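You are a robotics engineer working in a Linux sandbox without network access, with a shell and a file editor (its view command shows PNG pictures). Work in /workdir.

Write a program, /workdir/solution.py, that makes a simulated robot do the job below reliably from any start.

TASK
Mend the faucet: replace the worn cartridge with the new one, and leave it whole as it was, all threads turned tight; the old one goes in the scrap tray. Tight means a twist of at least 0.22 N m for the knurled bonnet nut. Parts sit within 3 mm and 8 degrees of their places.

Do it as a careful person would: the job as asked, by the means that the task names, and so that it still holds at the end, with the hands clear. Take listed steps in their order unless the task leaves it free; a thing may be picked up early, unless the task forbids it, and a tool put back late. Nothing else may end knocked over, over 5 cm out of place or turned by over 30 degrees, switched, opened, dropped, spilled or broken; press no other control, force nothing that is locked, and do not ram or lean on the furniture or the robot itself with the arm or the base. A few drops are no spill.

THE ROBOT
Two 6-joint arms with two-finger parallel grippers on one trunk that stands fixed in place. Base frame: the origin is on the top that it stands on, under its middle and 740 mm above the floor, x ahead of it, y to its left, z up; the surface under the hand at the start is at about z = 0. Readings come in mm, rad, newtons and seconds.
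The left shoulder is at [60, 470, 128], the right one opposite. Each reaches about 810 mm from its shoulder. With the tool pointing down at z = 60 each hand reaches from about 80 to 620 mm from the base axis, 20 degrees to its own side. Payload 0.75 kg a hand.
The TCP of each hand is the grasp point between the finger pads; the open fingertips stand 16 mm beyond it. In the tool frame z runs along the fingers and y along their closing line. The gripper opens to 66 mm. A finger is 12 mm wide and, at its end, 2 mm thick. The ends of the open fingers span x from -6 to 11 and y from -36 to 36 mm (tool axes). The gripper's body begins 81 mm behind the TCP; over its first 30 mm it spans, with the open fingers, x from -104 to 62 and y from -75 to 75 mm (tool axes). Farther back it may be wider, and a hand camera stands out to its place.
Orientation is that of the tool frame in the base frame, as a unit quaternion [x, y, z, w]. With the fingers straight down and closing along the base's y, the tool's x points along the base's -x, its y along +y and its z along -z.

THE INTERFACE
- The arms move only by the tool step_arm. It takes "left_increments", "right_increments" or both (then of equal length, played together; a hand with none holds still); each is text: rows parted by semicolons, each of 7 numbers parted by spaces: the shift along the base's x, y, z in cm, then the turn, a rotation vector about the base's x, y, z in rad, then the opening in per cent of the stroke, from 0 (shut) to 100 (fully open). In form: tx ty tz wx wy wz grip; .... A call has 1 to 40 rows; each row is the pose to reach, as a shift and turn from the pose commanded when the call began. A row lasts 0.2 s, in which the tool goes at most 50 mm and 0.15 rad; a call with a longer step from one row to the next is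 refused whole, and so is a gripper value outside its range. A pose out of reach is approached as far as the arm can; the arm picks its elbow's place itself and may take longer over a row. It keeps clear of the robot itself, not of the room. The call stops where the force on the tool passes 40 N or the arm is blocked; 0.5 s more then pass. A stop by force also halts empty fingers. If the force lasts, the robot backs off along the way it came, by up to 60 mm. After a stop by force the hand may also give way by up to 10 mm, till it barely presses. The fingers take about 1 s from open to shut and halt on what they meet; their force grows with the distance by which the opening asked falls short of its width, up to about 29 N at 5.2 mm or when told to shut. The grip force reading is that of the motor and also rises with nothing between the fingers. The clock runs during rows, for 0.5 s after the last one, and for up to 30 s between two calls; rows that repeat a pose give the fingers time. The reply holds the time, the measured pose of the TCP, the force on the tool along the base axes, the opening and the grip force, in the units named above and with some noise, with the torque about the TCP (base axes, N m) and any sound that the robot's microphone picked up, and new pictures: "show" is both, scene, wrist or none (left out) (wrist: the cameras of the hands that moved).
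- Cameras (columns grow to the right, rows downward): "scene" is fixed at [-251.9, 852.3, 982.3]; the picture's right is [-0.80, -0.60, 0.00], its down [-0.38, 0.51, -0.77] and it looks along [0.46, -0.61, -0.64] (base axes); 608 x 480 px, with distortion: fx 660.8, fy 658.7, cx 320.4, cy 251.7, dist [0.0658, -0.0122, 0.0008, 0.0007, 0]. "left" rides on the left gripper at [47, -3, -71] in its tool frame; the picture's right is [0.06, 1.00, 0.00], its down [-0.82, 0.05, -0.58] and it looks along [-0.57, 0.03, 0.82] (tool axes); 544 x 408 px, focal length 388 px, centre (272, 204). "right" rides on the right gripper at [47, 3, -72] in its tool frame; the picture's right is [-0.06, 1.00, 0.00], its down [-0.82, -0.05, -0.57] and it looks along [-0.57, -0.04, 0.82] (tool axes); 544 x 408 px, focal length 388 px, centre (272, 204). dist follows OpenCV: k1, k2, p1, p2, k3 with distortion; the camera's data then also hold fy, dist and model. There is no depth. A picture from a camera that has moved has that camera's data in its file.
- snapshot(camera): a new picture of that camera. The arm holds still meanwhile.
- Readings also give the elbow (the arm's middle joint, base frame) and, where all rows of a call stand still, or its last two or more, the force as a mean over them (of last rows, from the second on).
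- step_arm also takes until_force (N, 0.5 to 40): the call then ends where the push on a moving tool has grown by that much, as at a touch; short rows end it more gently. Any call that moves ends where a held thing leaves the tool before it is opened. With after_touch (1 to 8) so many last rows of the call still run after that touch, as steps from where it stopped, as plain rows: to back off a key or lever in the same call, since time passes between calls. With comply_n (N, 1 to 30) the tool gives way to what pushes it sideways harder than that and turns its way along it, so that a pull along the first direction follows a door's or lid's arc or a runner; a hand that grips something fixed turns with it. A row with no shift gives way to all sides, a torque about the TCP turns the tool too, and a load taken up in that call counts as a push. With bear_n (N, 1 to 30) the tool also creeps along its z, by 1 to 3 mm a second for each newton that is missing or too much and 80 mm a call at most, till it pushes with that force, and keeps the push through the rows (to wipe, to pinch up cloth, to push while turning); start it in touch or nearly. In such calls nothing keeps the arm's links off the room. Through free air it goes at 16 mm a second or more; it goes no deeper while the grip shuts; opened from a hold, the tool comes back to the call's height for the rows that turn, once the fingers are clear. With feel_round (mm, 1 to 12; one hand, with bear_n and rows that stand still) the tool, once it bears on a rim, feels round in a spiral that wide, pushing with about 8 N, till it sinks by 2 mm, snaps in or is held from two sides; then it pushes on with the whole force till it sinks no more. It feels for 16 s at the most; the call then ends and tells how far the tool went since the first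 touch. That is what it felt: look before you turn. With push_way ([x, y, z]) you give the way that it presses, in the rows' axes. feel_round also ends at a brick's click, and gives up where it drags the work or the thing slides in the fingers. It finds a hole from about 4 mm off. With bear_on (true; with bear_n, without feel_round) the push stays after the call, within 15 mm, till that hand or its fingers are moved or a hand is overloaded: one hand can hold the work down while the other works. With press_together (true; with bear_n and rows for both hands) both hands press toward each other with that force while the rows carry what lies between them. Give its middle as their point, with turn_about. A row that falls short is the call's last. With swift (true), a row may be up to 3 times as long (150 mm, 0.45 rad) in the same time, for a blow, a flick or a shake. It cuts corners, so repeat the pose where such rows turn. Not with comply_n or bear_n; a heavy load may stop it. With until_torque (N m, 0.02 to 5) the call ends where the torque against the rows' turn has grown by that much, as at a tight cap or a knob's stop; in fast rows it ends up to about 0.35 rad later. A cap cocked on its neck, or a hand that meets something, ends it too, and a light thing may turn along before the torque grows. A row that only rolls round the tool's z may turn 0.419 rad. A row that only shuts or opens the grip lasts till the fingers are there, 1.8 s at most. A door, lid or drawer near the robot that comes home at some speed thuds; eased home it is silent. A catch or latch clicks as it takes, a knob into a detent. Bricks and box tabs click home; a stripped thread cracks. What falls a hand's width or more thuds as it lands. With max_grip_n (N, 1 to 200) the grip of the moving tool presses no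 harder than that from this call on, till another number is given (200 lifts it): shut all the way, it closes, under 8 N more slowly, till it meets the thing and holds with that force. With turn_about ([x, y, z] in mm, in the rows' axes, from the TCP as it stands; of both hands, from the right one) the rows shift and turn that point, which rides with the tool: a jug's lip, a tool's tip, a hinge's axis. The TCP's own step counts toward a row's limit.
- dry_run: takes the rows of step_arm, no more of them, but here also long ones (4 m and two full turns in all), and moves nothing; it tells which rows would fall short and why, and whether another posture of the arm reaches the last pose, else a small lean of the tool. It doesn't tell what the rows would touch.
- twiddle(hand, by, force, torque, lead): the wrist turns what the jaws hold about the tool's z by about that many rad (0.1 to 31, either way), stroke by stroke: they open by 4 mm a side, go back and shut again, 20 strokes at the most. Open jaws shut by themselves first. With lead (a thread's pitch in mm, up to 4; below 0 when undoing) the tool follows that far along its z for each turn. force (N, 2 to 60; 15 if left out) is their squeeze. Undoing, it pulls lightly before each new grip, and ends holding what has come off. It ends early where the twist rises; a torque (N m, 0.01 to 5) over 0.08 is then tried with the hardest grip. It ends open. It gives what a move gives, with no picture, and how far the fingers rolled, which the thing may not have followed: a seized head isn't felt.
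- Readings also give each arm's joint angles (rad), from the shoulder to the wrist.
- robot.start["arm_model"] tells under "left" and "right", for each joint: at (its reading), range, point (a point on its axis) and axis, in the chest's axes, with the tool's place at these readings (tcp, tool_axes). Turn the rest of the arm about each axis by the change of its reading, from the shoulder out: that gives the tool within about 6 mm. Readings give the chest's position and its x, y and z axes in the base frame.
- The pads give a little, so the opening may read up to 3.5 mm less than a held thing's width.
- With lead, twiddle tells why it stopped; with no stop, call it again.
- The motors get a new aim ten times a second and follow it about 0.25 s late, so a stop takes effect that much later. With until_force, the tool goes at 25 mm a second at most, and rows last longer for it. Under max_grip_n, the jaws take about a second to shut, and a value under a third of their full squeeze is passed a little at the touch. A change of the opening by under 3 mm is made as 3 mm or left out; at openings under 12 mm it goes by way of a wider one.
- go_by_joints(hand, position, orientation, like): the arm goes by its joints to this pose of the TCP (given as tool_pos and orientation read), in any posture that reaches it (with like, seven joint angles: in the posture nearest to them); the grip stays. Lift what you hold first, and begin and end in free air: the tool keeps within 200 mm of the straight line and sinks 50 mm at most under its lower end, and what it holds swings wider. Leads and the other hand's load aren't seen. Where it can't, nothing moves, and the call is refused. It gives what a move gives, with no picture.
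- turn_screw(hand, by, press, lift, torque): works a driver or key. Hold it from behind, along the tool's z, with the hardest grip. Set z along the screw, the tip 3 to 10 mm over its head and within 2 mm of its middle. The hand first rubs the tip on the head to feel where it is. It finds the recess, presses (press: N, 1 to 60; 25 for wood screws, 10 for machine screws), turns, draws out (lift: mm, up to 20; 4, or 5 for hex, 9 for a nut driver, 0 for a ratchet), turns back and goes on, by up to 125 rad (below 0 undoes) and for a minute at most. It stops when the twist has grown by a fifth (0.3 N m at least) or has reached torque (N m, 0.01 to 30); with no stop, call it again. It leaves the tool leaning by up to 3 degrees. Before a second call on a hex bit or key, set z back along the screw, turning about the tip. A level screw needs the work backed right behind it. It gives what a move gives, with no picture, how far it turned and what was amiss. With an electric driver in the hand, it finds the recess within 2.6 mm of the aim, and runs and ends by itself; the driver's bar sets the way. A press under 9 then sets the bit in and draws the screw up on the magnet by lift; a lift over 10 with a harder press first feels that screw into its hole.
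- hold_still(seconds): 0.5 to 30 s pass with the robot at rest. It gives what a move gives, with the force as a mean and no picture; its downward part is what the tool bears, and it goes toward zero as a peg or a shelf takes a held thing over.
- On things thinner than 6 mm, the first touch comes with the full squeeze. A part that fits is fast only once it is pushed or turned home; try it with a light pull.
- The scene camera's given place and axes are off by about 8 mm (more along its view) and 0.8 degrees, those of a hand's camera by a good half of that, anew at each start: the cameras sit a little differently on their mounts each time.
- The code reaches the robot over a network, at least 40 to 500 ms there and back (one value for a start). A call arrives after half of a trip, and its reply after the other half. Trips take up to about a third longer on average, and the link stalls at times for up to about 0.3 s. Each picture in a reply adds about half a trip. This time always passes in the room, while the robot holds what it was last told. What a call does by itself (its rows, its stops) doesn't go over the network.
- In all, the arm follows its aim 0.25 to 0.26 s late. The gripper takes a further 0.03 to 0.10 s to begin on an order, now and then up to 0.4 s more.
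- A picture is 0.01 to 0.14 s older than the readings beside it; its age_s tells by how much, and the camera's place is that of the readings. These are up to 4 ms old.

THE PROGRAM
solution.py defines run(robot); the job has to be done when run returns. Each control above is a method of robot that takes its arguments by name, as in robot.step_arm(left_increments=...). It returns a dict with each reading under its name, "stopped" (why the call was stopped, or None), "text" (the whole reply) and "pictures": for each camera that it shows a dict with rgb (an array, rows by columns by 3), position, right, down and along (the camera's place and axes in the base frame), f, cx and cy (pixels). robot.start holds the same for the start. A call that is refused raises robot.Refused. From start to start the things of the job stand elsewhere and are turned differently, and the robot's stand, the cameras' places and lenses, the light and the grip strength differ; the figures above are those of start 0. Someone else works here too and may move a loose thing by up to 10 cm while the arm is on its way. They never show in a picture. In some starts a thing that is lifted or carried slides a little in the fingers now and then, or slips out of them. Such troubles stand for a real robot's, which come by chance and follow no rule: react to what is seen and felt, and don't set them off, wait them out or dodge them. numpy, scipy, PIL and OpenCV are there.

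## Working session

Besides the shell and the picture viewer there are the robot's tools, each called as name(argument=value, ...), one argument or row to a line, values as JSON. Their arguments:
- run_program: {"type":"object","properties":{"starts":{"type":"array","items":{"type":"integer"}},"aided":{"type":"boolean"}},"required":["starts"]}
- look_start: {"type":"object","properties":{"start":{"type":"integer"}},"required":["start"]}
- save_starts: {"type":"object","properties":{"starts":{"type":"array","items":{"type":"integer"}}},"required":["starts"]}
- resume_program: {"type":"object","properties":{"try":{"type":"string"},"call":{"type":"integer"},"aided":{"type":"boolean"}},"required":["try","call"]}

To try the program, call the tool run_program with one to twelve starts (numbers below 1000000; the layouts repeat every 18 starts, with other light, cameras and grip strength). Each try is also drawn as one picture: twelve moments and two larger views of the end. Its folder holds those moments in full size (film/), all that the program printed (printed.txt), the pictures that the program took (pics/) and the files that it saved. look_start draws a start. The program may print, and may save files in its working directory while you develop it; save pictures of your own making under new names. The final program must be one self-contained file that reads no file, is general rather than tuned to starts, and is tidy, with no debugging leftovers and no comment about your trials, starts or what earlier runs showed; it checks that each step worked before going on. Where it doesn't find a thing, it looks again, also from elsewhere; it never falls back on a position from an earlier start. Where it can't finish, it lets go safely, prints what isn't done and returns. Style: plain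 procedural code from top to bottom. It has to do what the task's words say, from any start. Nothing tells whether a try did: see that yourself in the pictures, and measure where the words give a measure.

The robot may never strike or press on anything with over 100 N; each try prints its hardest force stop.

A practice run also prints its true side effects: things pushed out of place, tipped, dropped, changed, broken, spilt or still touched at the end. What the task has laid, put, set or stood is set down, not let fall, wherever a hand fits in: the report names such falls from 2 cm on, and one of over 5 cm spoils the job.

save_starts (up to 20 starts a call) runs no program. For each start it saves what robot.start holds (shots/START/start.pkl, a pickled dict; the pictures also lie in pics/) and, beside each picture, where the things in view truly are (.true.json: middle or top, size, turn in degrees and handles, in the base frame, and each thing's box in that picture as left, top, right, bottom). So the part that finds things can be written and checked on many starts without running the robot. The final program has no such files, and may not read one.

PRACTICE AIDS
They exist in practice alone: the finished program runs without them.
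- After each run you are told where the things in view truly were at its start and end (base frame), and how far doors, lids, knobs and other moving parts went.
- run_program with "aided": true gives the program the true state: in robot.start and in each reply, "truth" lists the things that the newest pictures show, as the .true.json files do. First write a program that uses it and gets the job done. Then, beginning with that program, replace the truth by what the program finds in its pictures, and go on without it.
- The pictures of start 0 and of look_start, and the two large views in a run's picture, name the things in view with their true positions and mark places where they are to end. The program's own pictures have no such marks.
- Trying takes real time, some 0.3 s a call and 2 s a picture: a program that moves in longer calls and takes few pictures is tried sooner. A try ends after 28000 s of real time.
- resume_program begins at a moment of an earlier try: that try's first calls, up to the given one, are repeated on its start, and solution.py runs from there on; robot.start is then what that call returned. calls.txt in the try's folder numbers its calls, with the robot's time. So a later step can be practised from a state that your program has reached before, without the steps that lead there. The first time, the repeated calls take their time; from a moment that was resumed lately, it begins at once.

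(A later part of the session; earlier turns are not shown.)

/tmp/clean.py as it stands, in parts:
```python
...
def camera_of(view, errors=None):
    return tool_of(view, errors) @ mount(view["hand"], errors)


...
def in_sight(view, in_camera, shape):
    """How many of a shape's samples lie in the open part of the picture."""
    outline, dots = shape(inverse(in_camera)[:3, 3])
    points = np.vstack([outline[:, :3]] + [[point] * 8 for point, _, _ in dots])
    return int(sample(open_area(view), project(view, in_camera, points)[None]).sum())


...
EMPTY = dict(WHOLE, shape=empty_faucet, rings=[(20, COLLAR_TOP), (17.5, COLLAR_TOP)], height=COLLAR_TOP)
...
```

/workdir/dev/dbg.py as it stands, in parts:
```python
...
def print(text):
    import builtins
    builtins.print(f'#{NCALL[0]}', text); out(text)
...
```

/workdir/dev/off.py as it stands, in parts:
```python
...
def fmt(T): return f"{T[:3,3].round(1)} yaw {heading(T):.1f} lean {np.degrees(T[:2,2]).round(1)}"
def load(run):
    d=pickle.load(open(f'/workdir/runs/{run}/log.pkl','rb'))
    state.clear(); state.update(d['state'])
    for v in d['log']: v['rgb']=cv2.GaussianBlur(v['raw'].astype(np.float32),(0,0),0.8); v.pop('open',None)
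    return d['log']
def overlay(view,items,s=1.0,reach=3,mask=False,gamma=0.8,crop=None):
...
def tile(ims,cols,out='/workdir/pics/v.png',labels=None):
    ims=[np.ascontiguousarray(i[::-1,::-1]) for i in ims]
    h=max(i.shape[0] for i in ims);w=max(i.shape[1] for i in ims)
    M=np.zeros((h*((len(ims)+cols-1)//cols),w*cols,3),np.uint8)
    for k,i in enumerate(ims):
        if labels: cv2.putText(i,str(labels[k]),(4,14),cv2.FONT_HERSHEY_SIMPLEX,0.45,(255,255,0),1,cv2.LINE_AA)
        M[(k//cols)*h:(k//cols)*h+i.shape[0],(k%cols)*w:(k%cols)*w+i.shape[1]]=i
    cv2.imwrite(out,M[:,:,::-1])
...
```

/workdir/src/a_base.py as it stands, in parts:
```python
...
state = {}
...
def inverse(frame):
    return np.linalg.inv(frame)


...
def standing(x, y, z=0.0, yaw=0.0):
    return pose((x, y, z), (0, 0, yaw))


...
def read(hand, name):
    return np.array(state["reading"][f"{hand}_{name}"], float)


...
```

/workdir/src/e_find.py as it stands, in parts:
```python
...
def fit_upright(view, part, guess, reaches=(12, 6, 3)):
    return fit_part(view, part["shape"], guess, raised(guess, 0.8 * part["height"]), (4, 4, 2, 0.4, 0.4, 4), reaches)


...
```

```bash
cd /workdir; grep -n '^\*\*\|^== call' runs/052_start2052/trace.txt | tail -30; cat runs/052_start2052/printed.txt | tail -30; cat dev/show.sh
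```

```text
279:** == call 219 scrap worn cartridge
283:**   find_scrap_tray #221 [ 333. -278.] looks 1
288:**   locate #224 OPENED [378.2 -10.5  -0.3] yaw -117.8 l moved [ 0.8 -0.8 -0.3] tilt 10 looks 1
298:**   fit_upright #232 OPENED 0.79 moved [-0.4 -0.2  0.5]
320:**   pull #253 False 6 steps Fz -15..-6 side 12
336:**   hold_down #268  l t=429.6 p=[367.3  58.1  54.5] yaw=83.9 z=[ 18.  -27.8] F=[-3.6, 4.3, 24.4] T=[0.13, 0.12, 0.02] w=0.0 11 steps Fz 2..24 side 9
347:**   pull #278 True 10 steps Fz -18..-3 side 6
359:**   check_grip #288 0.79 [  0.9  -0.3 -60.3] yaw -172.7 lean [-2.6  0.1]
374:**   set_down #302 [ 333.4 -278.5    4. ] yaw -137.9 l 5 steps Fz 1..12 side 3
379:**   find_scrap_tray #305 [ 333. -278.] looks 1
380:** == call 305 fit_cartridge new cartridge
389:**   locate #311 EMPTY [371.1 -12.4  -0. ] yaw -77.4 moved [-0.  -2.2  0.2] tilt 14 looks 1
395:**   locate #315 new cartridge [327.7 313.4   5.9] yaw 116.2 moved [1.1 0.2 0.8] tilt 0 looks 1
401:**   locate #319 new cartridge [326.9 315.3   5.6] yaw 119.0 moved [-0.8  1.9 -0.4] tilt 0 looks 1
407:**   locate #323 new cartridge [325.5 315.3   5.2] yaw 118.8 moved [-1.4  0.  -0.4] tilt 14 looks 1
415:**   fit_upright #329 new cartridge 0.80 moved [ 0.1 -0.   0.9]
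428:**   check_grip #340 0.81 [ -1.6  -0.1 -54.4] yaw -20.5 lean [0.8 0.2]
467:**   feel_in #378 True 23 steps Fz 1..11 side 12 u=[371.5 -12.4 108.5]
494:**   feel_in #404 False 26 steps Fz 6..35 side 10 u=[371.7 -13.1  91.1]
497:**   check_grip #405 0.84 [ -0.7   0.1 -56.2] yaw -20.8 lean [3.2 0.1]
511:**       #418 creep<feel_in<fit_cartridge<persist< stops so far: 1, the hardest at 40 N | stopped in row 3 (lef..e readings are from after the stop); the commanded pose is now the mea
512:** Setback: the left hand was stopped (stopped in row 3 (left hand): the force on the tool passed its limit at 40 N (the readings are from after the stop); the commanded pose is now the measured one).
514:**       #419 creep<pull<draw_out<take_away<clear_ stops so far: 1, the hardest at 40 N..
521:**   pull #425 False 6 steps Fz -15..-7 side 7
538:**   hold_down #441  r t=664.7 p=[385.9 -67.1  54.2] yaw=-69.8 z=[11.4 30.8] F=[-4.6, -6.5, 24.2] T=[-0.05, 0.06, 0.04] w=0.0 stops so far: 1, the hardest at 40 N12 steps Fz 2..24 side 8
550:**   pull #452 True 11 steps Fz -20..-4 side 5
571:**   check_grip #468 0.79 [  2.   -0.4 -57. ] yaw -21.0 lean [0.7 0.6]
572:** Stopped: there is no room to set the new cartridge down. Not done: fit the new cartridge, screw the bonnet nut tight, press on the dome cap, press on the lever.
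576:**   check_grip #470 0.80 [  2.   -0.4 -57. ] yaw -21.0 lean [0.7 0.6]
638:** undone 1155 snapped False
#418 Setback: the left hand was stopped (stopped in row 3 (left hand): the force on the tool passed its limit at 40 N (the readings are from after the stop); the commanded pose is now the measured one).
#468 Stopped: there is no room to set the new cartridge down. Not done: fit the new cartridge, screw the bonnet nut tight, press on the dome cap, press on the lever.
#531 undone 1155 snapped False
#!/bin/bash
# show.sh RUN PATTERN [every]
grep -E "^#[0-9]+ $2" /workdir/runs/$1/trace.txt | awk -v n=${3:-1} 'NR%n==0{$2="";$3="";$4="";print}' | sed 's/ w=[0-9.]*//; s/ p=\[[^]]*\]//; s/  */ /g' | cut -c1-130
```

```bash
cd /workdir; sed -n 465,513p runs/052_start2052/trace.txt | awk '{$3="";$4="";print}' | sed 's/ w=[0-9.]*//; s/ p=\[[^]]*\]//; s/  */ /g; s/creep<feel_in<fit_c[a-z<_]*//' | cut -c1-150; sed -n 571,640p runs/052_start2052/trace.txt | grep '^\*\*' | cut -c1-200
```

```text
#377 creep<feel_in<put_on<fit yaw=-56.9 z=[ 8.7 -12.7] u=[371.3 -12.3 110.4] F=[1.2, -1.3, 9.9] T=[0.17, 0.11, 0.05]
#378 creep<feel_in<put_on<fit yaw=-56.9 z=[ 8.7 -12.8] u=[371.5 -12.4 108.5] F=[2.9, -4.3, 11.2] T=[0.19, 0.04, 0.06]
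** feel_in 23 steps Fz 1..11 side 12 u=[371.5 -12.4 108.5]
#379  yaw=-56.9 z=[ 8.7 -12.8] u=[371.5 -12.3 108.5] F=[-3.8, 4.6, 6.2] T=[-0.02, -0.11, 0.05]
#380  yaw=-56.9 z=[ 8.7 -12.8] u=[371.5 -12.3 108.4] F=[1.2, -2.8, 13.0] T=[0.18, 0.1, 0.03]
#381  yaw=-57.0 z=[ 8.7 -13. ] u=[371.4 -12.4 108.4] F=[0.3, -2.2, 14.4] T=[0.25, 0.15, 0.08]
#382  yaw=-57.0 z=[ 8.7 -13.1] u=[371.5 -12.4 108.3] F=[-0.4, -0.8, 14.7] T=[0.26, 0.12, 0.05]
#383  yaw=-57.0 z=[ 8.8 -13.1] u=[371.6 -12.6 106.8] F=[-0.4, -1.3, 15.4] T=[0.27, 0.16, -0.01]
#384  yaw=-56.9 z=[ 8.6 -12.9] u=[371.3 -12.5 105.1] F=[-3.1, 4.8, 12.7] T=[0.01, 0.12, -0.02]
#385  yaw=-56.9 z=[ 8.7 -12.9] u=[371.3 -12.4 104.7] F=[0.3, -2.4, 16.5] T=[0.15, 0.21, 0.01]
#386  yaw=-57.0 z=[ 8.4 -12.8] u=[371.3 -12.3 104.6] F=[-4.5, 7.2, 14.0] T=[0.07, -0.09, 0.04]
#387  yaw=-57.0 z=[ 8.4 -13.1] u=[371.2 -12.4 104.6] F=[-1.1, -0.6, 18.4] T=[0.18, 0.24, 0.01]
#388  yaw=-57.0 z=[ 8.5 -13.1] u=[371.4 -12.3 104.7] F=[-3.7, 3.7, 20.0] T=[0.17, 0.17, 0.0]
#389  yaw=-57.0 z=[ 8.5 -13.1] u=[371.4 -12.3 104.7] F=[-5.0, 7.5, 20.3] T=[0.14, 0.17, -0.04]
#390  yaw=-57.0 z=[ 8.5 -13.1] u=[371.4 -12.3 104.7] F=[-5.4, 7.0, 19.8] T=[0.14, 0.11, -0.02]
#391  yaw=-57.0 z=[ 8.7 -13.3] u=[371.5 -12.4 104.5] F=[-1.3, 2.1, 26.7] T=[0.35, 0.27, -0.02]
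#392  yaw=-57.0 z=[ 8.2 -12.7] u=[371.2 -12.1 92.4] F=[1.2, -2.0, 19.8] T=[0.19, 0.19, -0.05]
#393  yaw=-57.0 z=[ 8.2 -12.7] u=[371.2 -12. 92.3] F=[2.8, -1.9, 19.8] T=[0.17, 0.21, -0.05]
#394  yaw=-57.0 z=[ 8.2 -12.7] u=[371.3 -12. 92.3] F=[-2.0, 4.2, 19.7] T=[-0.02, 0.09, 0.01]
#395  yaw=-57.0 z=[ 8.2 -12.7] u=[371.3 -12. 92.3] F=[-3.9, 8.0, 19.2] T=[0.08, 0.15, -0.05]
#396  yaw=-57.0 z=[ 8.4 -12.9] u=[371.7 -12.4 92.1] F=[1.7, -0.7, 26.1] T=[0.3, 0.36, -0.06]
#397  yaw=-56.9 z=[ 8.1 -12.9] u=[371.4 -12.3 91.9] F=[-4.7, 7.3, 20.5] T=[-0.01, 0.08, -0.04]
#398  yaw=-56.9 z=[ 8.2 -13. ] u=[371.8 -12.7 92.2] F=[2.1, -2.7, 28.6] T=[0.25, 0.34, -0.05]
#399  yaw=-56.8 z=[ 8.1 -13.1] u=[371.7 -12.7 92.1] F=[-2.5, 5.7, 23.1] T=[0.0, 0.12, -0.05]
#400  yaw=-56.7 z=[ 7.9 -13.1] u=[371.7 -12.7 92. ] F=[-0.8, 2.4, 29.7] T=[0.22, 0.41, -0.09]
#401  yaw=-56.7 z=[ 7.5 -13.4] u=[371.8 -12.8 91.5] F=[-4.7, 8.7, 25.4] T=[0.04, 0.26, 0.07]
#402  yaw=-56.8 z=[ 7.4 -13.5] u=[371.8 -13. 91.5] F=[2.6, -2.3, 34.6] T=[0.33, 0.62, -0.05]
#403  yaw=-56.8 z=[ 6.8 -13.6] u=[371.6 -13. 91.2] F=[-4.0, 8.0, 25.5] T=[0.11, 0.02, 0.1]
#404  yaw=-56.9 z=[ 6.7 -13.7] u=[371.7 -13.1 91.1] F=[0.7, 0.2, 33.6] T=[0.37, 0.3, 0.06]
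** feel_in 26 steps Fz 6..35 side 10 u=[371.7 -13.1 91.1]
#405 look<look<check_grip<fit yaw=-56.9 z=[ 6.7 -13.7] u=[371.8 -13.1 91.1] F=[0.9, 0.3, 34.4] T=[0.34, 0.35, 0.05]
look 42 4.0, 59.0] yaw -117.0 tilt 0 z [0.0, 117.0]; new cartridge [375.0, -12.0, 125.0] yaw -77.0 tilt 3 z [91.0, 159.0]; knurled bonnet nut [214.0, 
** check_grip [ -0.7 0.1 -56.2] yaw -20.8 lean [3.2 0.1]
#406  yaw=-55.9 z=[ 7.4 -13.8] u=[372.8 -14.1 89.3] F=[3.2, -1.8, 34.8] T=[0.07, 0.73, -0.5]
#407  yaw=-54.6 z=[ 8.4 -13.7] u=[373.3 -14.1 89.5] F=[4.7, -5.8, 35.2] T=[0.04, 0.77, -0.42]
#408  yaw=-53.8 z=[ 9.1 -13.8] u=[373.6 -14.1 89.6] F=[5.7, -5.9, 34.3] T=[0.05, 0.75, -0.37]
#409  yaw=-54.5 z=[ 9.3 -14.2] u=[373.6 -14.3 89.6] F=[5.4, -7.3, 34.1] T=[-0.04, 0.79, 0.28]
#410  yaw=-56.4 z=[ 9.5 -14.5] u=[374. -14.9 89.8] F=[8.2, -12.2, 32.2] T=[-0.19, 0.7, 0.42]
#411  yaw=-57.8 z=[ 9.3 -14.8] u=[374.4 -15.1 90. ] F=[9.1, -13.0, 32.6] T=[-0.12, 0.64, 0.42]
#412  yaw=-56.1 z=[ 10. -14.4] u=[374.4 -14.6 90.1] F=[6.5, -8.3, 31.3] T=[-0.36, 0.51, -0.39]
#413  yaw=-53.1 z=[ 10.7 -14.1] u=[374.3 -14.3 89.9] F=[11.4, -14.6, 31.6] T=[-0.16, 0.61, -0.23]
#414  yaw=-51.1 z=[ 11. -13.7] u=[373.9 -13.9 89.9] F=[3.5, -1.9, 23.4] T=[-0.76, 0.31, -0.23]
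#415  yaw=-50.9 z=[ 11.1 -13.6] u=[374. -13.8 89.9] F=[9.7, -11.4, 32.4] T=[-0.28, 0.51, -0.24]
#416  yaw=-53.9 z=[ 10.3 -14.2] u=[373.8 -14.1 89.9] F=[2.5, -3.1, 24.4] T=[-0.75, 0.12, 0.49]
#417  yaw=-57.9 z=[ 9.8 -14.6] u=[374.1 -14.3 90. ] F=[6.2, -6.1, 28.6] T=[-0.49, 0.4, 0.51]
#418  yaw=-60.3 z=[ 9.3 -15. ] u=[374. -14.4 90.5] F=[-1.2, 3.5, -2.3] T=[-0.02, -0.01, -0.29] stops so far: 1, the hardest at 40 N | stopped in row 3
** #418 so far: 1, the hardest at 40 N | stopped in row 3 (lef..e readings are from after the stop); the commanded pose is now the mea
** Setback: hand was stopped (stopped in row 3 (left hand): the force on the tool passed its limit at 40 N (the readings are from after the stop); the
#419 creep<pull<draw_out<take yaw=-60.1 z=[ 9.2 -15. ] u=[373.8 -14.4 90.5] F=[-2.2, 3.9, -6.8] T=[-0.18, -0.08, -0.14] stops so far: 1, the hardest a
**   check_grip #468 0.79 [  2.   -0.4 -57. ] yaw -21.0 lean [0.7 0.6]
** Stopped: there is no room to set the new cartridge down. Not done: fit the new cartridge, screw the bonnet nut tight, press on the dome cap, press on the lever.
**   check_grip #470 0.80 [  2.   -0.4 -57. ] yaw -21.0 lean [0.7 0.6]
** undone 1155 snapped False
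```

```bash
cd /workdir; grep '^\*\*' runs/052_start2034/trace.txt | sed -n '/fit_cartridge new/,/screw_on/p' | cut -c1-200; grep -n '^#\(38[5-9]\|39[0-9]\|40[01]\) ' runs/052_start2034/trace.txt | awk '{$2="";$3="";$4="";print}' | sed 's/ w=[0-9.]*//; s/ p=\[[^]]*\]//; s/  */ /g' | cut -c1-150
```

```text
** == call 245 fit_cartridge new cartridge
**   locate #251 EMPTY [371.   -9.2   0. ] yaw -115.0 l moved [ 0.2 -1.7  0.2] tilt 12 looks 1
**   locate #255 new cartridge [328.6 313.4   5.7] yaw 121.6 moved [0.9 0.5 1.4] tilt 0 looks 1
**   locate #259 new cartridge [327.9 315.5   5. ] yaw 119.3 moved [-0.7  2.1 -0.7] tilt 0 looks 1
**   locate #264 new cartridge [326.4 314.6   5.1] yaw 118.9 moved [-1.5 -0.9  0.1] tilt 12 looks 1
**   fit_upright #271 new cartridge 0.86 moved [ 0.1 -0.5  0.5]
**       #282 move<travel<put_on<fit_cartridge<per stopped in row 5 (left hand): the held thing left the tool; ..e held thing left the tool; the commanded pose is now the measured one
** Setback: the new cartridge slipped out of the left hand.
**   exact_place #306 [325. 315.  18.] score 0.22 [328. 315.  41.] up 0 low 8 | new cartridge [334.0, 315.0, 37.0] yaw 119.0 tilt 0 z [4.0, 70.0]
**   locate #311 EMPTY [371.1  -9.3  -0. ] yaw -76.2 moved [ 0.1 -0.1 -0.1] tilt 12 looks 1
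**   locate #315 new cartridge [328.5 314.2   6. ] yaw 19.8 moved [ 0.8 -0.3 -2.1] tilt 0 looks 1
**   locate #319 new cartridge [327.7 316.    5. ] yaw 25.4 moved [-0.8  1.8 -1. ] tilt 0 looks 1
**   locate #321 new cartridge [326.6 316.2   4.7] yaw 118.9 moved [-1.1  0.2 -0.4] tilt 12 looks 1
**   fit_upright #325 new cartridge 0.86 moved [ 0.4 -0.7  0.9]
**   check_grip #335 0.75 [ -3.   -0.4 -55.2] yaw -19.4 lean [1.2 1. ]
**   feel_in #363 True 19 steps Fz -2..10 side 13 u=[371.5  -9.3 109.6]
**   feel_in #388 False 25 steps Fz 11..37 side 10 u=[372.1 -10.2  90.4]
**   check_grip #389 0.78 [ -2.5  -0.4 -56.7] yaw -19.3 lean [3.7 1.4]
**       #400 creep<feel_in<fit_cartridge<persist< stops so far: 1, the hardest at 40 N | stopped in row 3 (lef..e readings are from after the stop); the commanded pose is now the mea
** Setback: the left hand was stopped (stopped in row 3 (left hand): the force on the tool passed its limit at 40 N (the readings are from after the stop); the commanded pose is now the measured one).
**       #401 creep<pull<draw_out<take_away<clear_ stops so far: 1, the hardest at 40 N..
**   pull #407 False 6 steps Fz -14..-5 side 7
**   hold_down #422  r t=734.2 p=[386.4 -66.1  54. ] yaw=-69.7 z=[11.9 29.8] F=[-4.8, -5.9, 23.6] T=[-0.07, 0.07, 0.04] w=0.0 stops so far: 1, the hardest at 40 N11 steps Fz 2..24 side 8
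**   pull #431 True 9 steps Fz -17..-3 side 5
**   check_grip #439 0.78 [ -0.7   0.5 -57.1] yaw -21.8 lean [2.4 0.1]
**   plan_landing #439 [140. 200.   0.] up 0 tilt 14
**   check_grip #443 0.84 [ -1.2   0.8 -57.2] yaw -21.5 lean [ 3.1 -0.3]
**   set_down #457 [140. 200.   0.] yaw 180.0 5 steps Fz 1..10 side 1
**   exact_place #477 [140. 200.  18.] score 0.27 [142. 201.  36.] up 0 low 3 | new cartridge [147.0, 203.0, 33.0] yaw -179.0 tilt 0 z [0.0, 66.0]
**   locate #481 EMPTY [370.9  -9.   -0.2] yaw -114.9 l moved [-0.2  0.2 -0.2] tilt 12 looks 1
**   locate #485 new cartridge [142.2 200.2   1.2] yaw -0.9 moved [ 0.1 -1.4 -1.9] tilt 0 looks 1
**   locate #489 new cartridge [143.  201.8   0.1] yaw -0.1 moved [ 0.9  1.6 -1.1] tilt 0 looks 1
**   locate #494 new cartridge [141.3 201.4   0.6] yaw 3.0 moved [-1.7 -0.4  0.5] tilt 0 looks 1
**   locate #498 new cartridge [142.  200.7   1. ] yaw -178.9 l moved [ 0.7 -0.7  0.5] tilt 12 looks 1
**   fit_upright #506 new cartridge 0.91 moved [-0.1 -0.5 -0.1]
**   check_grip #525 0.77 [  1.1  -0.5 -57. ] yaw -58.7 lean [0.8 1. ]
**   feel_in #543 True 5 steps Fz 1..2 side 13 u=[370.9  -9.  109.6]
**   feel_in #578 False 35 steps Fz -4..32 side 13 u=[373.2 -11.7  83.5]
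**   check_grip #579 0.80 [ -1.2  -0.4 -58.5] yaw -53.5 lean [6.9 1.1]
** == call 584 screw_on bonnet nut
489:#385 yaw=-56.5 z=[ 7.5 -10.8] u=[372. -9.8 90.9] F=[1.7, -0.1, 30.9] T=[0.24, 0.41, -0.05]
490:#386 yaw=-56.3 z=[ 7.1 -11.1] u=[371.8 -9.9 90.6] F=[-4.6, 7.2, 23.7] T=[-0.1, 0.07, -0.03]
491:#387 yaw=-56.3 z=[ 7.1 -11.2] u=[371.9 -10. 90.5] F=[-2.8, 4.2, 27.7] T=[0.07, 0.23, -0.01]
492:#388 yaw=-56.3 z=[ 7. -11.3] u=[372.1 -10.2 90.4] F=[3.2, -5.0, 37.0] T=[0.3, 0.58, -0.08]
494:#389 yaw=-56.2 z=[ 7. -11.3] u=[372.1 -10.2 90.4] F=[3.3, -4.0, 36.6] T=[0.24, 0.6, -0.1]
497:#390 yaw=-55.4 z=[ 7.7 -11.4] u=[372.8 -10.7 88.9] F=[3.5, -3.8, 36.8] T=[0.16, 0.92, -0.42]
498:#391 yaw=-54.6 z=[ 8.4 -11.5] u=[373.2 -10.9 89.1] F=[3.1, -3.8, 35.4] T=[0.05, 0.91, -0.46]
499:#392 yaw=-54.3 z=[ 9.2 -12.1] u=[373.8 -11.3 89.2] F=[3.7, -4.8, 35.4] T=[0.05, 0.89, -0.4]
500:#393 yaw=-54.9 z=[ 9.3 -12.2] u=[373.9 -11.7 89.3] F=[5.9, -6.6, 34.1] T=[-0.09, 0.83, 0.18]
501:#394 yaw=-56.6 z=[ 9.6 -12.7] u=[374.6 -12.7 89. ] F=[6.7, -11.3, 34.0] T=[-0.12, 0.7, 0.28]
502:#395 yaw=-58.0 z=[ 9.7 -13.2] u=[374.8 -13.3 89.2] F=[7.1, -11.8, 29.9] T=[-0.26, 0.62, 0.39]
503:#396 yaw=-56.1 z=[ 10.3 -12.7] u=[374.5 -12.2 89.5] F=[5.4, -8.0, 30.1] T=[-0.48, 0.41, -0.34]
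504:#397 yaw=-53.5 z=[ 10.8 -12.3] u=[374.4 -11.6 89.5] F=[11.3, -14.6, 33.0] T=[-0.32, 0.44, -0.33]
505:#398 yaw=-52.0 z=[ 10.8 -12.2] u=[374.1 -11.5 89.4] F=[9.0, -9.7, 28.5] T=[-0.45, 0.3, -0.31]
506:#399 yaw=-54.9 z=[ 10.3 -12.4] u=[373.4 -11.5 89.8] F=[6.8, -9.3, 28.0] T=[-0.73, 0.17, 0.45]
507:#400 yaw=-58.4 z=[ 10.1 -12.8] u=[373.5 -11.5 90.2] F=[-4.2, 4.9, -3.0] T=[-0.12, -0.02, -0.05] stops so far: 1, the hardest at 40 N | stopped in 
510:#401 yaw=-58.3 z=[ 9.8 -12.6] u=[373.2 -11.3 90.2] F=[-3.8, 5.5, -6.1] T=[-0.21, -0.06, -0.06] stops so far: 1, the hardest at 40 N
```

```bash
cd /workdir; cat src/c_parts.py; sed -n 1,270p src/b_vision.py
```

```text
# ---------------------------------------------------------------- the parts' shapes
# A shape gives, for an eye in the part's frame, the outline and the dots (point, radius, colour).

SLAB = np.array([(-90, 50), (-90, -100), (90, -100), (90, 50)], float)
SLAB_TOP = 36.0
COLLAR_TOP = 117.0
NECK, STEM = (11.3, 36.0, 51.55), (6.2, 51.5, 66.0)        # radius, bottom and top on a cartridge
LEVER_DOTS = np.array([(-4, -5.3, 26.2), (4, -5.3, 26.2)])


def sight_angles(eye, radius):
    """The direction of the eye from the axis, and half the arc of a cylinder that faces it."""
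    return (np.degrees(np.arctan2(eye[1], eye[0])),
            np.degrees(np.arccos(min(1.0, radius / np.hypot(eye[0], eye[1])))))


def far_arc(eye, radius, height, contrast, count):
    facing, half = sight_angles(eye, radius)
    return arc(radius, height, contrast, facing + 180, 360 - 2 * half, count)


def near_arc(eye, radius, height, contrast, count):
    facing, half = sight_angles(eye, radius)
    return arc(radius, height, contrast, facing, 2 * half, int(count * half / 90))


def flanks(eye, radius, bottom, top, contrast, count):
    facing, half = np.radians(sight_angles(eye, radius))
    rising, falling = [(radius * np.cos(a), radius * np.sin(a)) for a in (facing + half, facing - half)]
    count *= half > 0.3
    return np.vstack([segment((*rising, bottom), (*rising, top), contrast, count),
                      segment((*falling, top), (*falling, bottom), contrast, count)])


def lever_shape(eye):
    arm = [segment((x, -24, 25.5), (x, -60, 25.5), ANY, 8) for x in (-10.5, 10.5)]
    dots = [(point, 2.4, colour) for point, colour in zip(LEVER_DOTS, (redness, blueness))]
    return np.vstack([arc(18.75, 26, ANY)] + arm), dots


def cap_shape(eye):
    """The hole, the outside, and as much of the lower rim as shows through the hole."""
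    facing = sight_angles(eye, 0)[0]
    inside = arc(23.6, 0, ANY, facing + 180, 80, 20)
    passing = inside[:, :2] + (eye[:2] - inside[:, :2]) * 27.7 / eye[2]
    return np.vstack([arc(12.57, 27.7, ANY, count=44), inside[np.linalg.norm(passing, axis=1) < 11.3],
                      arc(22.6, 23.2, ANY, facing + 180, 110, 14),
                      near_arc(eye, 25.6, 0, ANY, 20), flanks(eye, 25.6, 1, 13, ANY, 3)]), []


def nut_shape(eye):
    return np.vstack([arc(22.5, 16, ANY), arc(12.35, 16, ANY, count=32), near_arc(eye, 22.7, 0.2, ANY, 20)]), []


def stem_shape(eye):
    """The top of a cartridge, which shows whatever is fitted round it."""
    corners = np.array([(-1, -1), (1, -1), (1, 1), (-1, 1)])
    edges = [unhidden(arc(11.5, NECK[2], ANY, count=36), eye, [STEM])]
    for a, b in zip(corners, np.roll(corners, -1, 0)):
        a, b = 0.9 * a + 0.1 * b, 0.9 * b + 0.1 * a
        facing = (a + b) @ eye[:2] > 40
        for size, height in [(4.16, STEM[2]), (4.45, 52)] if facing else [(4.45, STEM[2])]:
            edges.append(segment((*a * size, height), (*b * size, height), ANY, 6))
    sides = [np.linalg.det([eye[:2], corner]) for corner in corners]
    for corner in corners[[np.argmin(sides), np.argmax(sides)]] * 4.34:
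        edges.append(segment((*corner, STEM[1]), (*corner, STEM[2]), ANY, 5))
    return np.vstack(edges), []


def shoulder_shape(eye, contrast=ANY):
    """As much of a cartridge as stands out of the faucet's bore."""
    rim = [unhidden(far_arc(eye, 17.5, 35.4, contrast, 24), eye, [NECK, STEM]), near_arc(eye, 17.5, 35.4, ANY, 16)]
    dot = unhidden(np.array([(-14.3, 0, 36.2)]), eye, [(12.5, 36, NECK[2])])
    return np.vstack(rim + [stem_shape(eye)[0]]), [(point, 1.8, redness) for point in dot]


def cartridge_shape(eye, contrast=ANY):
    outline, dots = shoulder_shape(eye, contrast)
    return np.vstack([outline, near_arc(eye, 17.5, 0.9, contrast, 24), flanks(eye, 17.4, 3, 33, contrast, 8)]), dots


def blue_cartridge_shape(eye):
    return cartridge_shape(eye, COOLER)


# What is known of each loose part. rings: the circles on it that it is found by (radius, height).
# yaws: the turns that it is tried in. tint: how much warmer than the bench it looks, at least and at most.
# width, hold: the jaws' opening on it and the height at which they hold it. tips: their opening to press on it.
# seat, entered, mouth, clear: the height of its underside in its seat (for the nut, where its thread
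# begins), well entered, at the seat's mouth, and passing over the faucet.
LEVER = dict(name="lever", shape=lever_shape, rings=[(18.75, 26)], yaws=range(0, 360, 15), tint=(-0.7, 0.1),
             height=26, width=41.5, hold=11, tips=16, seat=137, entered=142, mouth=151, clear=162)
CAP = dict(name="dome cap", shape=cap_shape, rings=[(12.6, 27.7), (12.6, 27.7), (22.5, 23)], yaws=[0], tint=(-0.7, 0.1),
           height=28, width=50.4, hold=12, tips=30, seat=107, entered=112, mouth=125, clear=162)
NUT = dict(name="bonnet nut", shape=nut_shape, rings=[(22.5, 16), (12.35, 16)], yaws=[0], tint=(0.1, 2),
           height=16, width=44.9, hold=10.5, seat=113.5, entered=119, mouth=126, clear=162)
WORN = dict(name="worn cartridge", shape=cartridge_shape, rings=[(11.5, 51.5), (17.5, 35.5)], yaws=range(0, 360, 18),
            tint=(-0.4, 0.4), height=66, width=21.6, hold=48, seat=85, entered=110, mouth=117, clear=130)
NEW = dict(WORN, name="new cartridge", shape=blue_cartridge_shape, tint=(-3, -0.5))
PARTS = (LEVER, CAP, NUT, WORN, NEW)
THREAD_PITCH, THREAD = 1.5, 1080.0        # the nut is tight this far down its thread
SCRAP_TRAY, TRAY_FLOOR = (130, 160), 4.0


def slab_outline(eye, top):
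    """The slab's edges that stand clear against the bench, beside a faucet that is top high."""
    edges = [segment((*a, SLAB_TOP), (*b, SLAB_TOP), COOLER, 30)
             for a, b in zip(SLAB, np.roll(SLAB, -1, 0))
             if np.linalg.det([b - a, eye[:2] - a]) > -2 * np.linalg.norm(b - a)]
    outline = unhidden(np.vstack(edges), eye, [(29, SLAB_TOP, top)])
    points, keep = outline[:, :3], np.ones(len(outline), bool)
    for height in [62, 80, 98] + [156] * (top > 156):
        passing = points + (eye - points) * (height - SLAB_TOP) / (eye[2] - SLAB_TOP)
        keep &= (np.abs(passing[:, 0]) > 19) | (passing[:, 1] > 0) | (passing[:, 1] < -124)
    return outline[keep]


def on_slab(eye, shape, seat, top):
    lift = np.array([0, 0, seat])
    outline, dots = shape(eye - lift)
    return (np.vstack([slab_outline(eye, top), outline + np.r_[lift, lift, 0]]),
            [(point + lift, radius, colour) for point, radius, colour in dots])


def whole_faucet(eye):
    return on_slab(eye, lever_shape, LEVER["seat"], 163)


def faucet_with_stem(eye):
    return on_slab(eye, stem_shape, NEW["seat"], 151)


def empty_faucet(eye):
    rim = unhidden(far_arc(eye, 25.35, 107.4, ANY, 24), eye, [(21, 107, COLLAR_TOP)])
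    return np.vstack([slab_outline(eye, COLLAR_TOP), rim, far_arc(eye, 20.05, COLLAR_TOP, WARMER, 32),
                      near_arc(eye, 17.5, COLLAR_TOP, COOLER, 28)]), []


WHOLE = dict(name="faucet", shape=whole_faucet, rings=[(18.75, 163)], yaws=range(-40, 41, 8), height=163)
OPENED = dict(WHOLE, shape=faucet_with_stem, rings=[(11.5, 136.5)], height=151)
EMPTY = dict(WHOLE, shape=empty_faucet, rings=[(20, COLLAR_TOP), (17.5, COLLAR_TOP)], height=COLLAR_TOP)


def fingers(width):
    return lambda eye: (finger_outline(width), [])


# ---------------------------------------------------------------- pictures

ANY, WARMER, COOLER, DARKER = range(4)      # how the inside of an outline differs from the outside


def given_camera(picture):
    camera = pose(picture["position"])
    axes = np.column_stack([picture["right"], picture["down"], picture["along"]])
    camera[:3, :3] = Rotation.from_matrix(axes).as_matrix()
    return camera


def look(hand):
    """A picture of the resting hand's camera, with the readings that go with it."""
    picture = step(hand, [np.zeros(6)] * 2, show="wrist")["pictures"][hand]
    return {
        "hand": hand,
        "rgb": cv2.GaussianBlur(picture["rgb"].astype(np.float32), (0, 0), 0.8),
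        "f": picture["f"],
        "centre": np.array([picture["cx"], picture["cy"]]),
        "tool": read_tool(hand),
        "joints": read_joints(hand),
        "width": float(read(hand, "grip_width")),
        "given": given_camera(picture),
    }


def mount(hand, errors=None):
    """The camera's pose in the tool's frame."""
    errors = state[hand]["errors"] if errors is None else errors
    return state[hand]["mount"] @ pose(errors[8:11], errors[11:14])


def tool_of(view, errors=None):
    errors = state[view["hand"]]["errors"] if errors is None else errors
    return corrected(view["hand"], view["tool"], view["joints"], errors)


def camera_of(view, errors=None):
    return tool_of(view, errors) @ mount(view["hand"], errors)


def project(view, in_camera, points):
    points = carry(in_camera, points)
    return view["centre"] + view["f"] * points[..., :2] / np.maximum(points[..., 2:], 1.0)


def on_level(view, pixels, height):
    """Where the lines of sight through these pixels meet a level plane."""
    camera = camera_of(view)
    flat = (np.atleast_2d(pixels) - view["centre"]) / view["f"]
    rays = np.c_[flat, np.ones(len(flat))] @ camera[:3, :3].T
    return camera[:3, 3] + rays * (height - camera[2, 3]) / np.minimum(rays[:, 2:], -0.02)


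def sample(image, pixels, outside=0):
    pixels = pixels.astype(np.float32)
    return cv2.remap(image, pixels[..., 0], pixels[..., 1], cv2.INTER_LINEAR,
                     borderMode=cv2.BORDER_CONSTANT, borderValue=outside)


def warmth(rgb):
    return np.log((rgb[..., 0] + 8) / (rgb[..., 2] + 8))


def redness(rgb):
    red, green, blue = np.moveaxis(rgb, -1, 0)
    return np.minimum(red - 2 * green + blue, red - blue) / (red + 25)


def blueness(rgb):
    red, green, blue = np.moveaxis(rgb, -1, 0)
    return (blue - (red + green) / 2) / (blue + 25)


def patches(score, level, smallest=5):
    """The patches where score passes level: rows of column, row and area."""
    count, _, stats, middles = cv2.connectedComponentsWithStats((score > level).astype(np.uint8))
    found = np.c_[middles, stats[:, cv2.CC_STAT_AREA]][1:count]
    return found[found[:, 2] >= smallest]


def find_dot(view, colour, pixel, radius, reach):
    """The middle of a dot of this colour and about this radius (pixels) near a pixel, or None."""
    span = int(reach + 2 * radius + 4)
    grid = np.stack(np.meshgrid(*[np.arange(-span, span + 1)] * 2), -1) + np.round(pixel)
    score = colour(sample(view["rgb"], grid))
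    smooth = cv2.blur(score, (int(radius) // 2 * 2 + 1,) * 2)
    smooth[np.linalg.norm(grid - pixel, axis=-1) > reach + radius] = -1
    peak = np.unravel_index(smooth.argmax(), smooth.shape)
    if smooth[peak] < 0.12:
        return None
    ground = max(np.median(score[np.linalg.norm(grid - grid[peak], axis=-1) < 2.2 * radius + 2]), 0)
    labels = cv2.connectedComponents((score > (smooth[peak] + ground) / 2).astype(np.uint8))[1]
    dot = labels == labels[peak]
    if labels[peak] == 0 or not 0.3 < dot.sum() / (np.pi * radius ** 2) < 1.7:
        return None
    return grid[dot].mean(0)


# ---------------------------------------------------------------- outlines
# An outline is an array with a row for each sample: a point, a second point a little farther
# along the edge (so that the inside lies to the left as the camera sees it) and the contrast.

def segment(start, end, contrast, count):
    start, end = np.array(start, float), np.array(end, float)
    points = start + (end - start) * ((np.arange(count) + 1) / (count + 1))[:, None]
    return np.c_[points, points + (end - start) / 100, np.full(count, contrast)]


def arc(radius, height, contrast, middle=0.0, span=360.0, count=48):
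    angles = np.radians(middle + span * ((np.arange(count) + 0.5) / count - 0.5))
    ends = [np.c_[radius * np.cos(a), radius * np.sin(a), np.full(count, height)]
            for a in (angles, angles + 0.01)]
    return np.c_[ends[0], ends[1], np.full(count, contrast)]


def unhidden(outline, eye, posts):
    """The samples that no post (radius, bottom, top) on the part's axis hides from the eye."""
    points = outline[:, :3]
    rays = eye - points
    keep = np.ones(len(points), bool)
    for radius, bottom, top in posts:
        first, last = [np.clip((z - points[:, 2]) / rays[:, 2], 0, 1) for z in (bottom, top)]
        nearest = -(points[:, :2] * rays[:, :2]).sum(1) / (rays[:, :2] ** 2).sum(1)
        passing = points[:, :2] + rays[:, :2] * np.clip(nearest, first, last)[:, None]
        keep &= (np.linalg.norm(passing, axis=1) > radius) | (last <= first)
    return outline[keep]


def finger_outline(width):
    pieces = []
    for side in (-1, 1):
        y = side * width / 2
        corners = [(-10.7, y, -30), (-2.6, y, FINGERTIP), (7.5, y, FINGERTIP),
                   (7.5, y + side * 1.1, FINGERTIP), (12, y + side * 19.3, -15)][::-side]
        counts = [24, 6, 0, 20][::-side]
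        pieces += [segment(a, b, DARKER, n) for a, b, n in zip(corners, corners[1:], counts) if n]
    return np.vstack(pieces)


def open_area(view):
    """Which pixels are free of the fingers and the picture's rim."""
    if "open" not in view:
        area = np.zeros(view["rgb"].shape[:2], np.uint8)
        area[3:-3, 3:-3] = 1
        in_camera = inverse(mount(view["hand"]))
        for side in (-1, 1):
            y = side * view["width"] / 2
            corners = [(-15, y, -55), (-2.6, y, FINGERTIP), (7.5, y, FINGERTIP),
                       (15, y + side * 32, -36), (15, y + side * 60, -36), (0, y + side * 60, -60)]
            hull = cv2.convexHull(project(view, in_camera, corners).astype(np.int32))
            cv2.fillConvexPoly(area, hull, 0)
            cv2.polylines(area, [hull], True, 0, 7)
        view["open"] = area
    return view["open"]


def find_edges(view, in_camera, outline, reach):
    """Search across each sample of an outline for its edge: model points, pixels and normals."""
    pixels = project(view, in_camera, outline[:, :3])
    along = project(view, in_camera, outline[:, 3:6]) - pixels
    normals = np.c_[-along[:, 1], along[:, 0]] / (np.linalg.norm(along, axis=1)[:, None] + 1e-9)
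    offsets = np.arange(-reach - 4, reach + 4.1, 0.5)
    lines = pixels[:, None] + normals[:, None] * offsets[:, None]
    colours = sample(view["rgb"], lines)
    slope = np.linalg.norm(gaussian_filter1d(colours, 1.5, axis=1, order=1), axis=2)
    inner, outer = np.roll(colours, 6, 1), np.roll(colours, -6, 1)
    warmer = warmth(inner) - warmth(outer)
    darker = np.log((outer.sum(2) + 30) / (inner.sum(2) + 30))
    contrast = outline[:, 6:7].astype(int)
    fitting = np.choose(contrast, [np.ones_like(warmer), warmer / 0.5, -warmer / 0.3, darker])
    usable = (sample(open_area(view), lines) > 0) | (contrast == DARKER)
    usable &= (np.abs(offsets) <= reach) & (fitting > 0.4) & (colours.min(2) + colours.max(2) > 0)
    usable &= (slope >= np.roll(slope, 1, 1)) & (slope > np.roll(slope, -1, 1)) & (slope > 1.0)
    nearness = 1 - 0.5 * (offsets / reach) ** 2
    score = np.where(usable, np.sqrt(slope) * np.minimum(fitting, 1) * nearness, 0)
    found = score.max(1) > 0
    rows, best = np.flatnonzero(found), score.argmax(1)[found]
    before, at, after = slope[rows, best - 1], slope[rows, best], slope[rows, best + 1]
    exact = offsets[best] + 0.25 * (before - after) / (before - 2 * at + after)
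    return outline[found, :3], pixels[found] + normals[found] * exact[:, None], normals[found]


def find_dots(view, in_camera, dots, reach):
    """Those dots of a shape that show: their points on the shape and their pixels."""
    found = []
    for point, radius, colour in dots:
        size = view["f"] * radius / np.linalg.norm(carry(in_camera, point))
        pixel = find_dot(view, colour, project(view, in_camera, point), size, reach)
        if pixel is not None:
            found.append((point, pixel))
    return found


def measure(view, in_camera, shape, reach):
    """Find a shape's edges and dots: their points on the shape, their pixels and normals."""
    outline, dots = shape(inverse(in_camera)[:3, 3])
    found = [find_edges(view, in_camera, outline, reach)]
    for point, pixel in find_dots(view, in_camera, dots, reach):
        found.append((np.tile(point, (8, 1)), np.tile(pixel, (8, 1)), np.tile(np.eye(2), (4, 1))))
    return [np.vstack(column) for column in zip(*found)]


def misfit(view, in_camera, measured):
    points, pixels, normals = measured
    return ((project(view, in_camera, points) - pixels) * normals).sum(1)


def fit(sights, frames, values, spread, reaches):
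    """Adjust values till the shapes lie on their edges.

    sights are pairs of view and shape, frames(values) gives each shape's pose in its camera,
    spread is how far each value is expected to be from 0, reaches are the search widths of the
    rounds. Returns the values and, for each sight, how many samples agree with them.
    """
    def residuals(trial, measured, scale):
        pixels = np.concatenate([misfit(view, frame, found) for (view, _), frame, found
                                 in zip(sights, frames(trial), measured)]) / scale
        return np.r_[0.7 * np.sign(pixels) * np.sqrt(np.log1p(pixels ** 2)), trial / spread]

    for reach in reaches:
        measured = [measure(view, frame, shape, reach) for (view, shape), frame in zip(sights, frames(values))]
        values = least_squares(residuals, values, args=(measured, max(0.7, reach / 5)),
                               x_scale=spread, max_nfev=12, ftol=1e-4).x
    agreeing = [int((np.abs(misfit(view, frame, found)) < 1.2).sum())
                for (view, _), frame, found in zip(sights, frames(values), measured)]
    return values, agreeing


def in_sight(view, in_camera, shape):
    """How many of a shape's samples lie in the open part of the picture."""
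    outline, dots = shape(inverse(in_camera)[:3, 3])
    points = np.vstack([outline[:, :3]] + [[point] * 8 for point, _, _ in dots])
    return int(sample(open_area(view), project(view, in_camera, points)[None]).sum())


def fit_part(view, shape, guess, pivot, spread, reaches=(12, 6, 3)):
    """A part's pose from one picture, and what share of it agrees; spread is in pivot's frame."""
    def placed(values):
        return pivot @ pose(values[:3], values[3:]) @ inverse(pivot) @ guess

    from_base = inverse(camera_of(view))
    values, agreeing = fit([(view, shape)], lambda values: [from_base @ placed(values)],
                           np.zeros(6), np.array(spread, float), reaches)
    return placed(values), agreeing[0] / max(in_sight(view, from_base @ placed(values), shape), 50)


def ring_places(view, rings, middle, span=130, count=4):
    """Where near middle an upright part with these level circles on it seems to stand."""
    steps = np.arange(-span - 26, span + 27)
    ground = np.stack(np.meshgrid(steps, steps, [0]), -1)[:, :, 0] + middle
    shades = np.log(view["rgb"] + 25)
    score = 0
    for radius, height in rings:
        pixels = project(view, inverse(camera_of(view)), ground + (0, 0, height))
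        plan, seen = sample(shades, pixels), sample(open_area(view), pixels)
        slopes = [cv2.Sobel(plan, cv2.CV_32F, *order) * seen[..., None] for order in ((1, 0), (0, 1))]
        for angle in np.arange(24) * np.pi / 12:
            across = np.abs(slopes[0] * np.cos(angle) + slopes[1] * np.sin(angle)).max(2)
            along = np.abs(slopes[1] * np.cos(angle) - slopes[0] * np.sin(angle)).max(2)
            x, y = 26 + round(radius * np.cos(angle)), 26 + round(radius * np.sin(angle))
            edge = (across - along) / (across + along + 0.2)
            score = score + edge[y:y + 2 * span + 1, x:x + 2 * span + 1]
    score = cv2.GaussianBlur(score.astype(np.float32), (0, 0), 0.8)
    peaks = np.argwhere(score == cv2.dilate(score, np.ones((15, 15))))
    peaks = peaks[np.argsort(-score[tuple(peaks.T)])[:count]]
    return [ground[row + 26, column + 26] for row, column in peaks]
```

```bash
cd /workdir; cat dev/off.py dev/sub.py; grep -n 'look \|locate #311\|locate #251\|locate #481' runs/052_start2034/trace.txt | cut -c1-60 | sed -n '30,70p'
```

```text
# offline access to the program's functions and logs
import glob, pickle, sys
exec(''.join(open(f).read() for f in sorted(glob.glob('/workdir/src/*.py'))))
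np.set_printoptions(precision=2, suppress=True, linewidth=170)
def fmt(T): return f"{T[:3,3].round(1)} yaw {heading(T):.1f} lean {np.degrees(T[:2,2]).round(1)}"
def load(run):
    d=pickle.load(open(f'/workdir/runs/{run}/log.pkl','rb'))
    state.clear(); state.update(d['state'])
    for v in d['log']: v['rgb']=cv2.GaussianBlur(v['raw'].astype(np.float32),(0,0),0.8); v.pop('open',None)
    return d['log']
def overlay(view,items,s=1.0,reach=3,mask=False,gamma=0.8,crop=None):
    im=(255*(view['raw']/255.)**gamma).astype(np.uint8)
    if mask: im[open_area(view)==0]//=2
    im=cv2.resize(im,None,fx=s,fy=s,interpolation=cv2.INTER_CUBIC)
    def pt(p,col,r=1): 
        if np.abs(p).max()<5000: cv2.circle(im,tuple(int(x*16) for x in (p+.5)*s-.5),int(r*16),col,-1,cv2.LINE_AA,4)
    for shape,T in items:
        o,d=shape(inverse(T)[:3,3])
        for p in project(view,T,o[:,:3]): pt(p,(255,0,255),0.8)
        for p,_,_ in d: pt(project(view,T,p),(255,255,0),1.5)
        if reach:
            m=measure(view,T,shape,reach)
            for p,e in zip(m[1],misfit(view,T,m)): pt(p,(0,255,0) if abs(e)<1.2 else (255,128,0),0.8)
    if crop: im=im[int(crop[1]*s):int(crop[3]*s),int(crop[0]*s):int(crop[2]*s)]
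    return im
def tile(ims,cols,out='/workdir/pics/v.png',labels=None):
    ims=[np.ascontiguousarray(i[::-1,::-1]) for i in ims]
    h=max(i.shape[0] for i in ims);w=max(i.shape[1] for i in ims)
    M=np.zeros((h*((len(ims)+cols-1)//cols),w*cols,3),np.uint8)
    for k,i in enumerate(ims):
        if labels: cv2.putText(i,str(labels[k]),(4,14),cv2.FONT_HERSHEY_SIMPLEX,0.45,(255,255,0),1,cv2.LINE_AA)
        M[(k//cols)*h:(k//cols)*h+i.shape[0],(k%cols)*w:(k%cols)*w+i.shape[1]]=i
    cv2.imwrite(out,M[:,:,::-1])
def plot(panels,cols,w=300,h=240,out='/workdir/pics/v.png'):
    cols_=[(0,0,0),(220,0,0),(0,120,0),(0,0,220),(200,120,0),(150,0,150)]
    M=np.full((h*((len(panels)+cols-1)//cols),w*cols,3),255,np.uint8)
    for k,p in enumerate(panels):
        title,curves=p[0],[np.c_[np.arange(len(c)),c] if np.ndim(c)==1 else np.array(c) for c in p[1:]]
        a=np.vstack(curves);lo,hi=a.min(0),a.max(0)+1e-9
        o=np.array([(k%cols)*w,(k//cols)*h])
        f=lambda c:(o+[8,h-10]+(c-lo)/(hi-lo)*[w-16,-(h-34)]).astype(np.int32)
        if lo[1]<0<hi[1]: cv2.polylines(M,[f(np.array([[lo[0],0],[hi[0],0]]))],False,(190,190,190))
        for c,col in zip(curves,cols_):
            cv2.polylines(M,[f(c)],False,col,1,cv2.LINE_AA)
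            for q in f(c): cv2.circle(M,tuple(int(x) for x in q),2,col,-1)
        cv2.putText(M,f'{title} y {lo[1]:.2f}..{hi[1]:.2f} x {lo[0]:.0f}..{hi[0]:.0f}',tuple(int(x) for x in o+[4,14]),cv2.FONT_HERSHEY_SIMPLEX,0.4,(0,0,0),1,cv2.LINE_AA)
        cv2.rectangle(M,tuple(int(x) for x in o),tuple(int(x) for x in o+[w,h]),(120,120,120))
    cv2.imwrite(out,M[:,:,::-1])
def sub(f,a,b):
    s=open(f).read(); assert s.count(a)==1,(f,a,s.count(a)); open(f,'w').write(s.replace(a,b))
def between(f,a,b,new):
    s=open(f).read(); i=s.index(a); j=s.index(b,i+1) if b else len(s); open(f,'w').write(s[:i]+new+s[j:])
A,B,C,D,E_,F,G=['/workdir/src/'+n for n in 'a_base.py b_vision.py c_parts.py d_calib.py e_find.py f_handle.py g_job.py'.split()]
DBG='/workdir/dev/dbg.py'
EA='/workdir/src/ea_fallen.py'; FA='/workdir/src/fa_recover.py'
254:   look 29 faucet [344.0, 6.0, 59.0] yaw -116.0 tilt 0 z
259:   look 30 faucet [344.0, 6.0, 59.0] yaw -116.0 tilt 0 z
265:   look 31 faucet [344.0, 6.0, 59.0] yaw -116.0 tilt 0 z
294:   look 32 faucet [344.0, 6.0, 59.0] yaw -116.0 tilt 0 z
313:   look 33 faucet [344.0, 6.0, 59.0] yaw -116.0 tilt 0 z
319:   look 34 faucet [344.0, 6.0, 59.0] yaw -116.0 tilt 0 z
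323:   look 35 faucet [344.0, 6.0, 59.0] yaw -116.0 tilt 0 z
324:**   locate #251 EMPTY [371.   -9.2   0. ] yaw -115.0 l 
329:   look 36 faucet [344.0, 6.0, 59.0] yaw -116.0 tilt 0 z
335:   look 37 faucet [344.0, 6.0, 59.0] yaw -116.0 tilt 0 z
342:   look 38 faucet [344.0, 6.0, 59.0] yaw -116.0 tilt 0 z
351:   look 39 faucet [344.0, 6.0, 59.0] yaw -116.0 tilt 0 z
370:   look 40 faucet [344.0, 6.0, 59.0] yaw -116.0 tilt 0 z
373:   look 41 faucet [344.0, 6.0, 59.0] yaw -116.0 tilt 0 z
376:   look 42 faucet [344.0, 6.0, 59.0] yaw -116.0 tilt 0 z
380:   look 43 faucet [344.0, 6.0, 59.0] yaw -116.0 tilt 0 z
385:   look 44 faucet [344.0, 6.0, 59.0] yaw -116.0 tilt 0 z
390:   look 45 faucet [344.0, 6.0, 59.0] yaw -116.0 tilt 0 z
396:   look 46 faucet [344.0, 6.0, 59.0] yaw -116.0 tilt 0 z
403:   look 47 faucet [344.0, 6.0, 59.0] yaw -116.0 tilt 0 z
404:**   locate #311 EMPTY [371.1  -9.3  -0. ] yaw -76.2 mov
409:   look 48 faucet [344.0, 6.0, 59.0] yaw -116.0 tilt 0 z
415:   look 49 faucet [344.0, 6.0, 59.0] yaw -116.0 tilt 0 z
419:   look 50 faucet [344.0, 6.0, 59.0] yaw -116.0 tilt 0 z
425:   look 51 faucet [344.0, 6.0, 59.0] yaw -116.0 tilt 0 z
437:   look 52 faucet [344.0, 6.0, 59.0] yaw -116.0 tilt 0 z
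495:   look 53 faucet [344.0, 6.0, 59.0] yaw -116.0 tilt 0 z
553:   look 54 faucet [344.0, 6.0, 59.0] yaw -116.0 tilt 0 z
560:   look 55 faucet [344.0, 6.0, 59.0] yaw -116.0 tilt 0 z
584:   look 56 faucet [344.0, 6.0, 59.0] yaw -116.0 tilt 0 z
589:   look 57 faucet [344.0, 6.0, 59.0] yaw -116.0 tilt 0 z
594:   look 58 faucet [344.0, 6.0, 59.0] yaw -116.0 tilt 0 z
600:   look 59 faucet [344.0, 6.0, 59.0] yaw -116.0 tilt 0 z
606:   look 60 faucet [344.0, 6.0, 59.0] yaw -116.0 tilt 0 z
607:**   locate #481 EMPTY [370.9  -9.   -0.2] yaw -114.9 l 
612:   look 61 faucet [344.0, 6.0, 59.0] yaw -116.0 tilt 0 z
618:   look 62 faucet [344.0, 6.0, 59.0] yaw -116.0 tilt 0 z
625:   look 63 faucet [344.0, 6.0, 59.0] yaw -116.0 tilt 0 z
631:   look 64 faucet [344.0, 6.0, 59.0] yaw -116.0 tilt 0 z
641:   look 65 faucet [344.0, 6.0, 59.0] yaw -116.0 tilt 0 z
662:   look 66 faucet [344.0, 6.0, 59.0] yaw -116.0 tilt 0 z
```

```bash
cd /workdir; cat > dev/t60.py <<'E'
exec(open('/workdir/dev/off.py').read())
L=load('052_start2034')
ims=[];lab=[]
for k in (35,47,60):
    v=L[k]; state['left']['errors']=v['errors']
    for yaw in (-115,-76):
        g=standing(371,-9.2,0,yaw)
        f,s=fit_upright(v,EMPTY,g)
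        T=inverse(camera_of(v))@f
        print(k,yaw,fmt(f),round(s,2),in_sight(v,T,empty_faucet))
        ims.append(overlay(v,[(empty_faucet,T)],s=0.9)); lab.append(f'{k} {yaw} {s:.2f}')
tile(ims,2,labels=lab)
E
python3 dev/t60.py
```

```text
35 -115 [371.6  -9.7   0.8] yaw -115.4 lean [-0.2  0.3] 0.68 102
35 -76 [370.6  -8.9  -0.4] yaw -74.5 lean [ 0.4 -0.4] 0.7 82
47 -115 [371.   -9.2   0.9] yaw -115.3 lean [-0.1  0.2] 0.63 100
47 -76 [370.4  -8.6  -0.1] yaw -74.6 lean [ 0.4 -0.5] 0.69 84
60 -115 [371.3  -9.5   0.7] yaw -115.3 lean [-0.2  0.3] 0.67 101
60 -76 [370.4  -8.3  -0.6] yaw -77.4 lean [ 0.5 -0.6] 0.69 83
```

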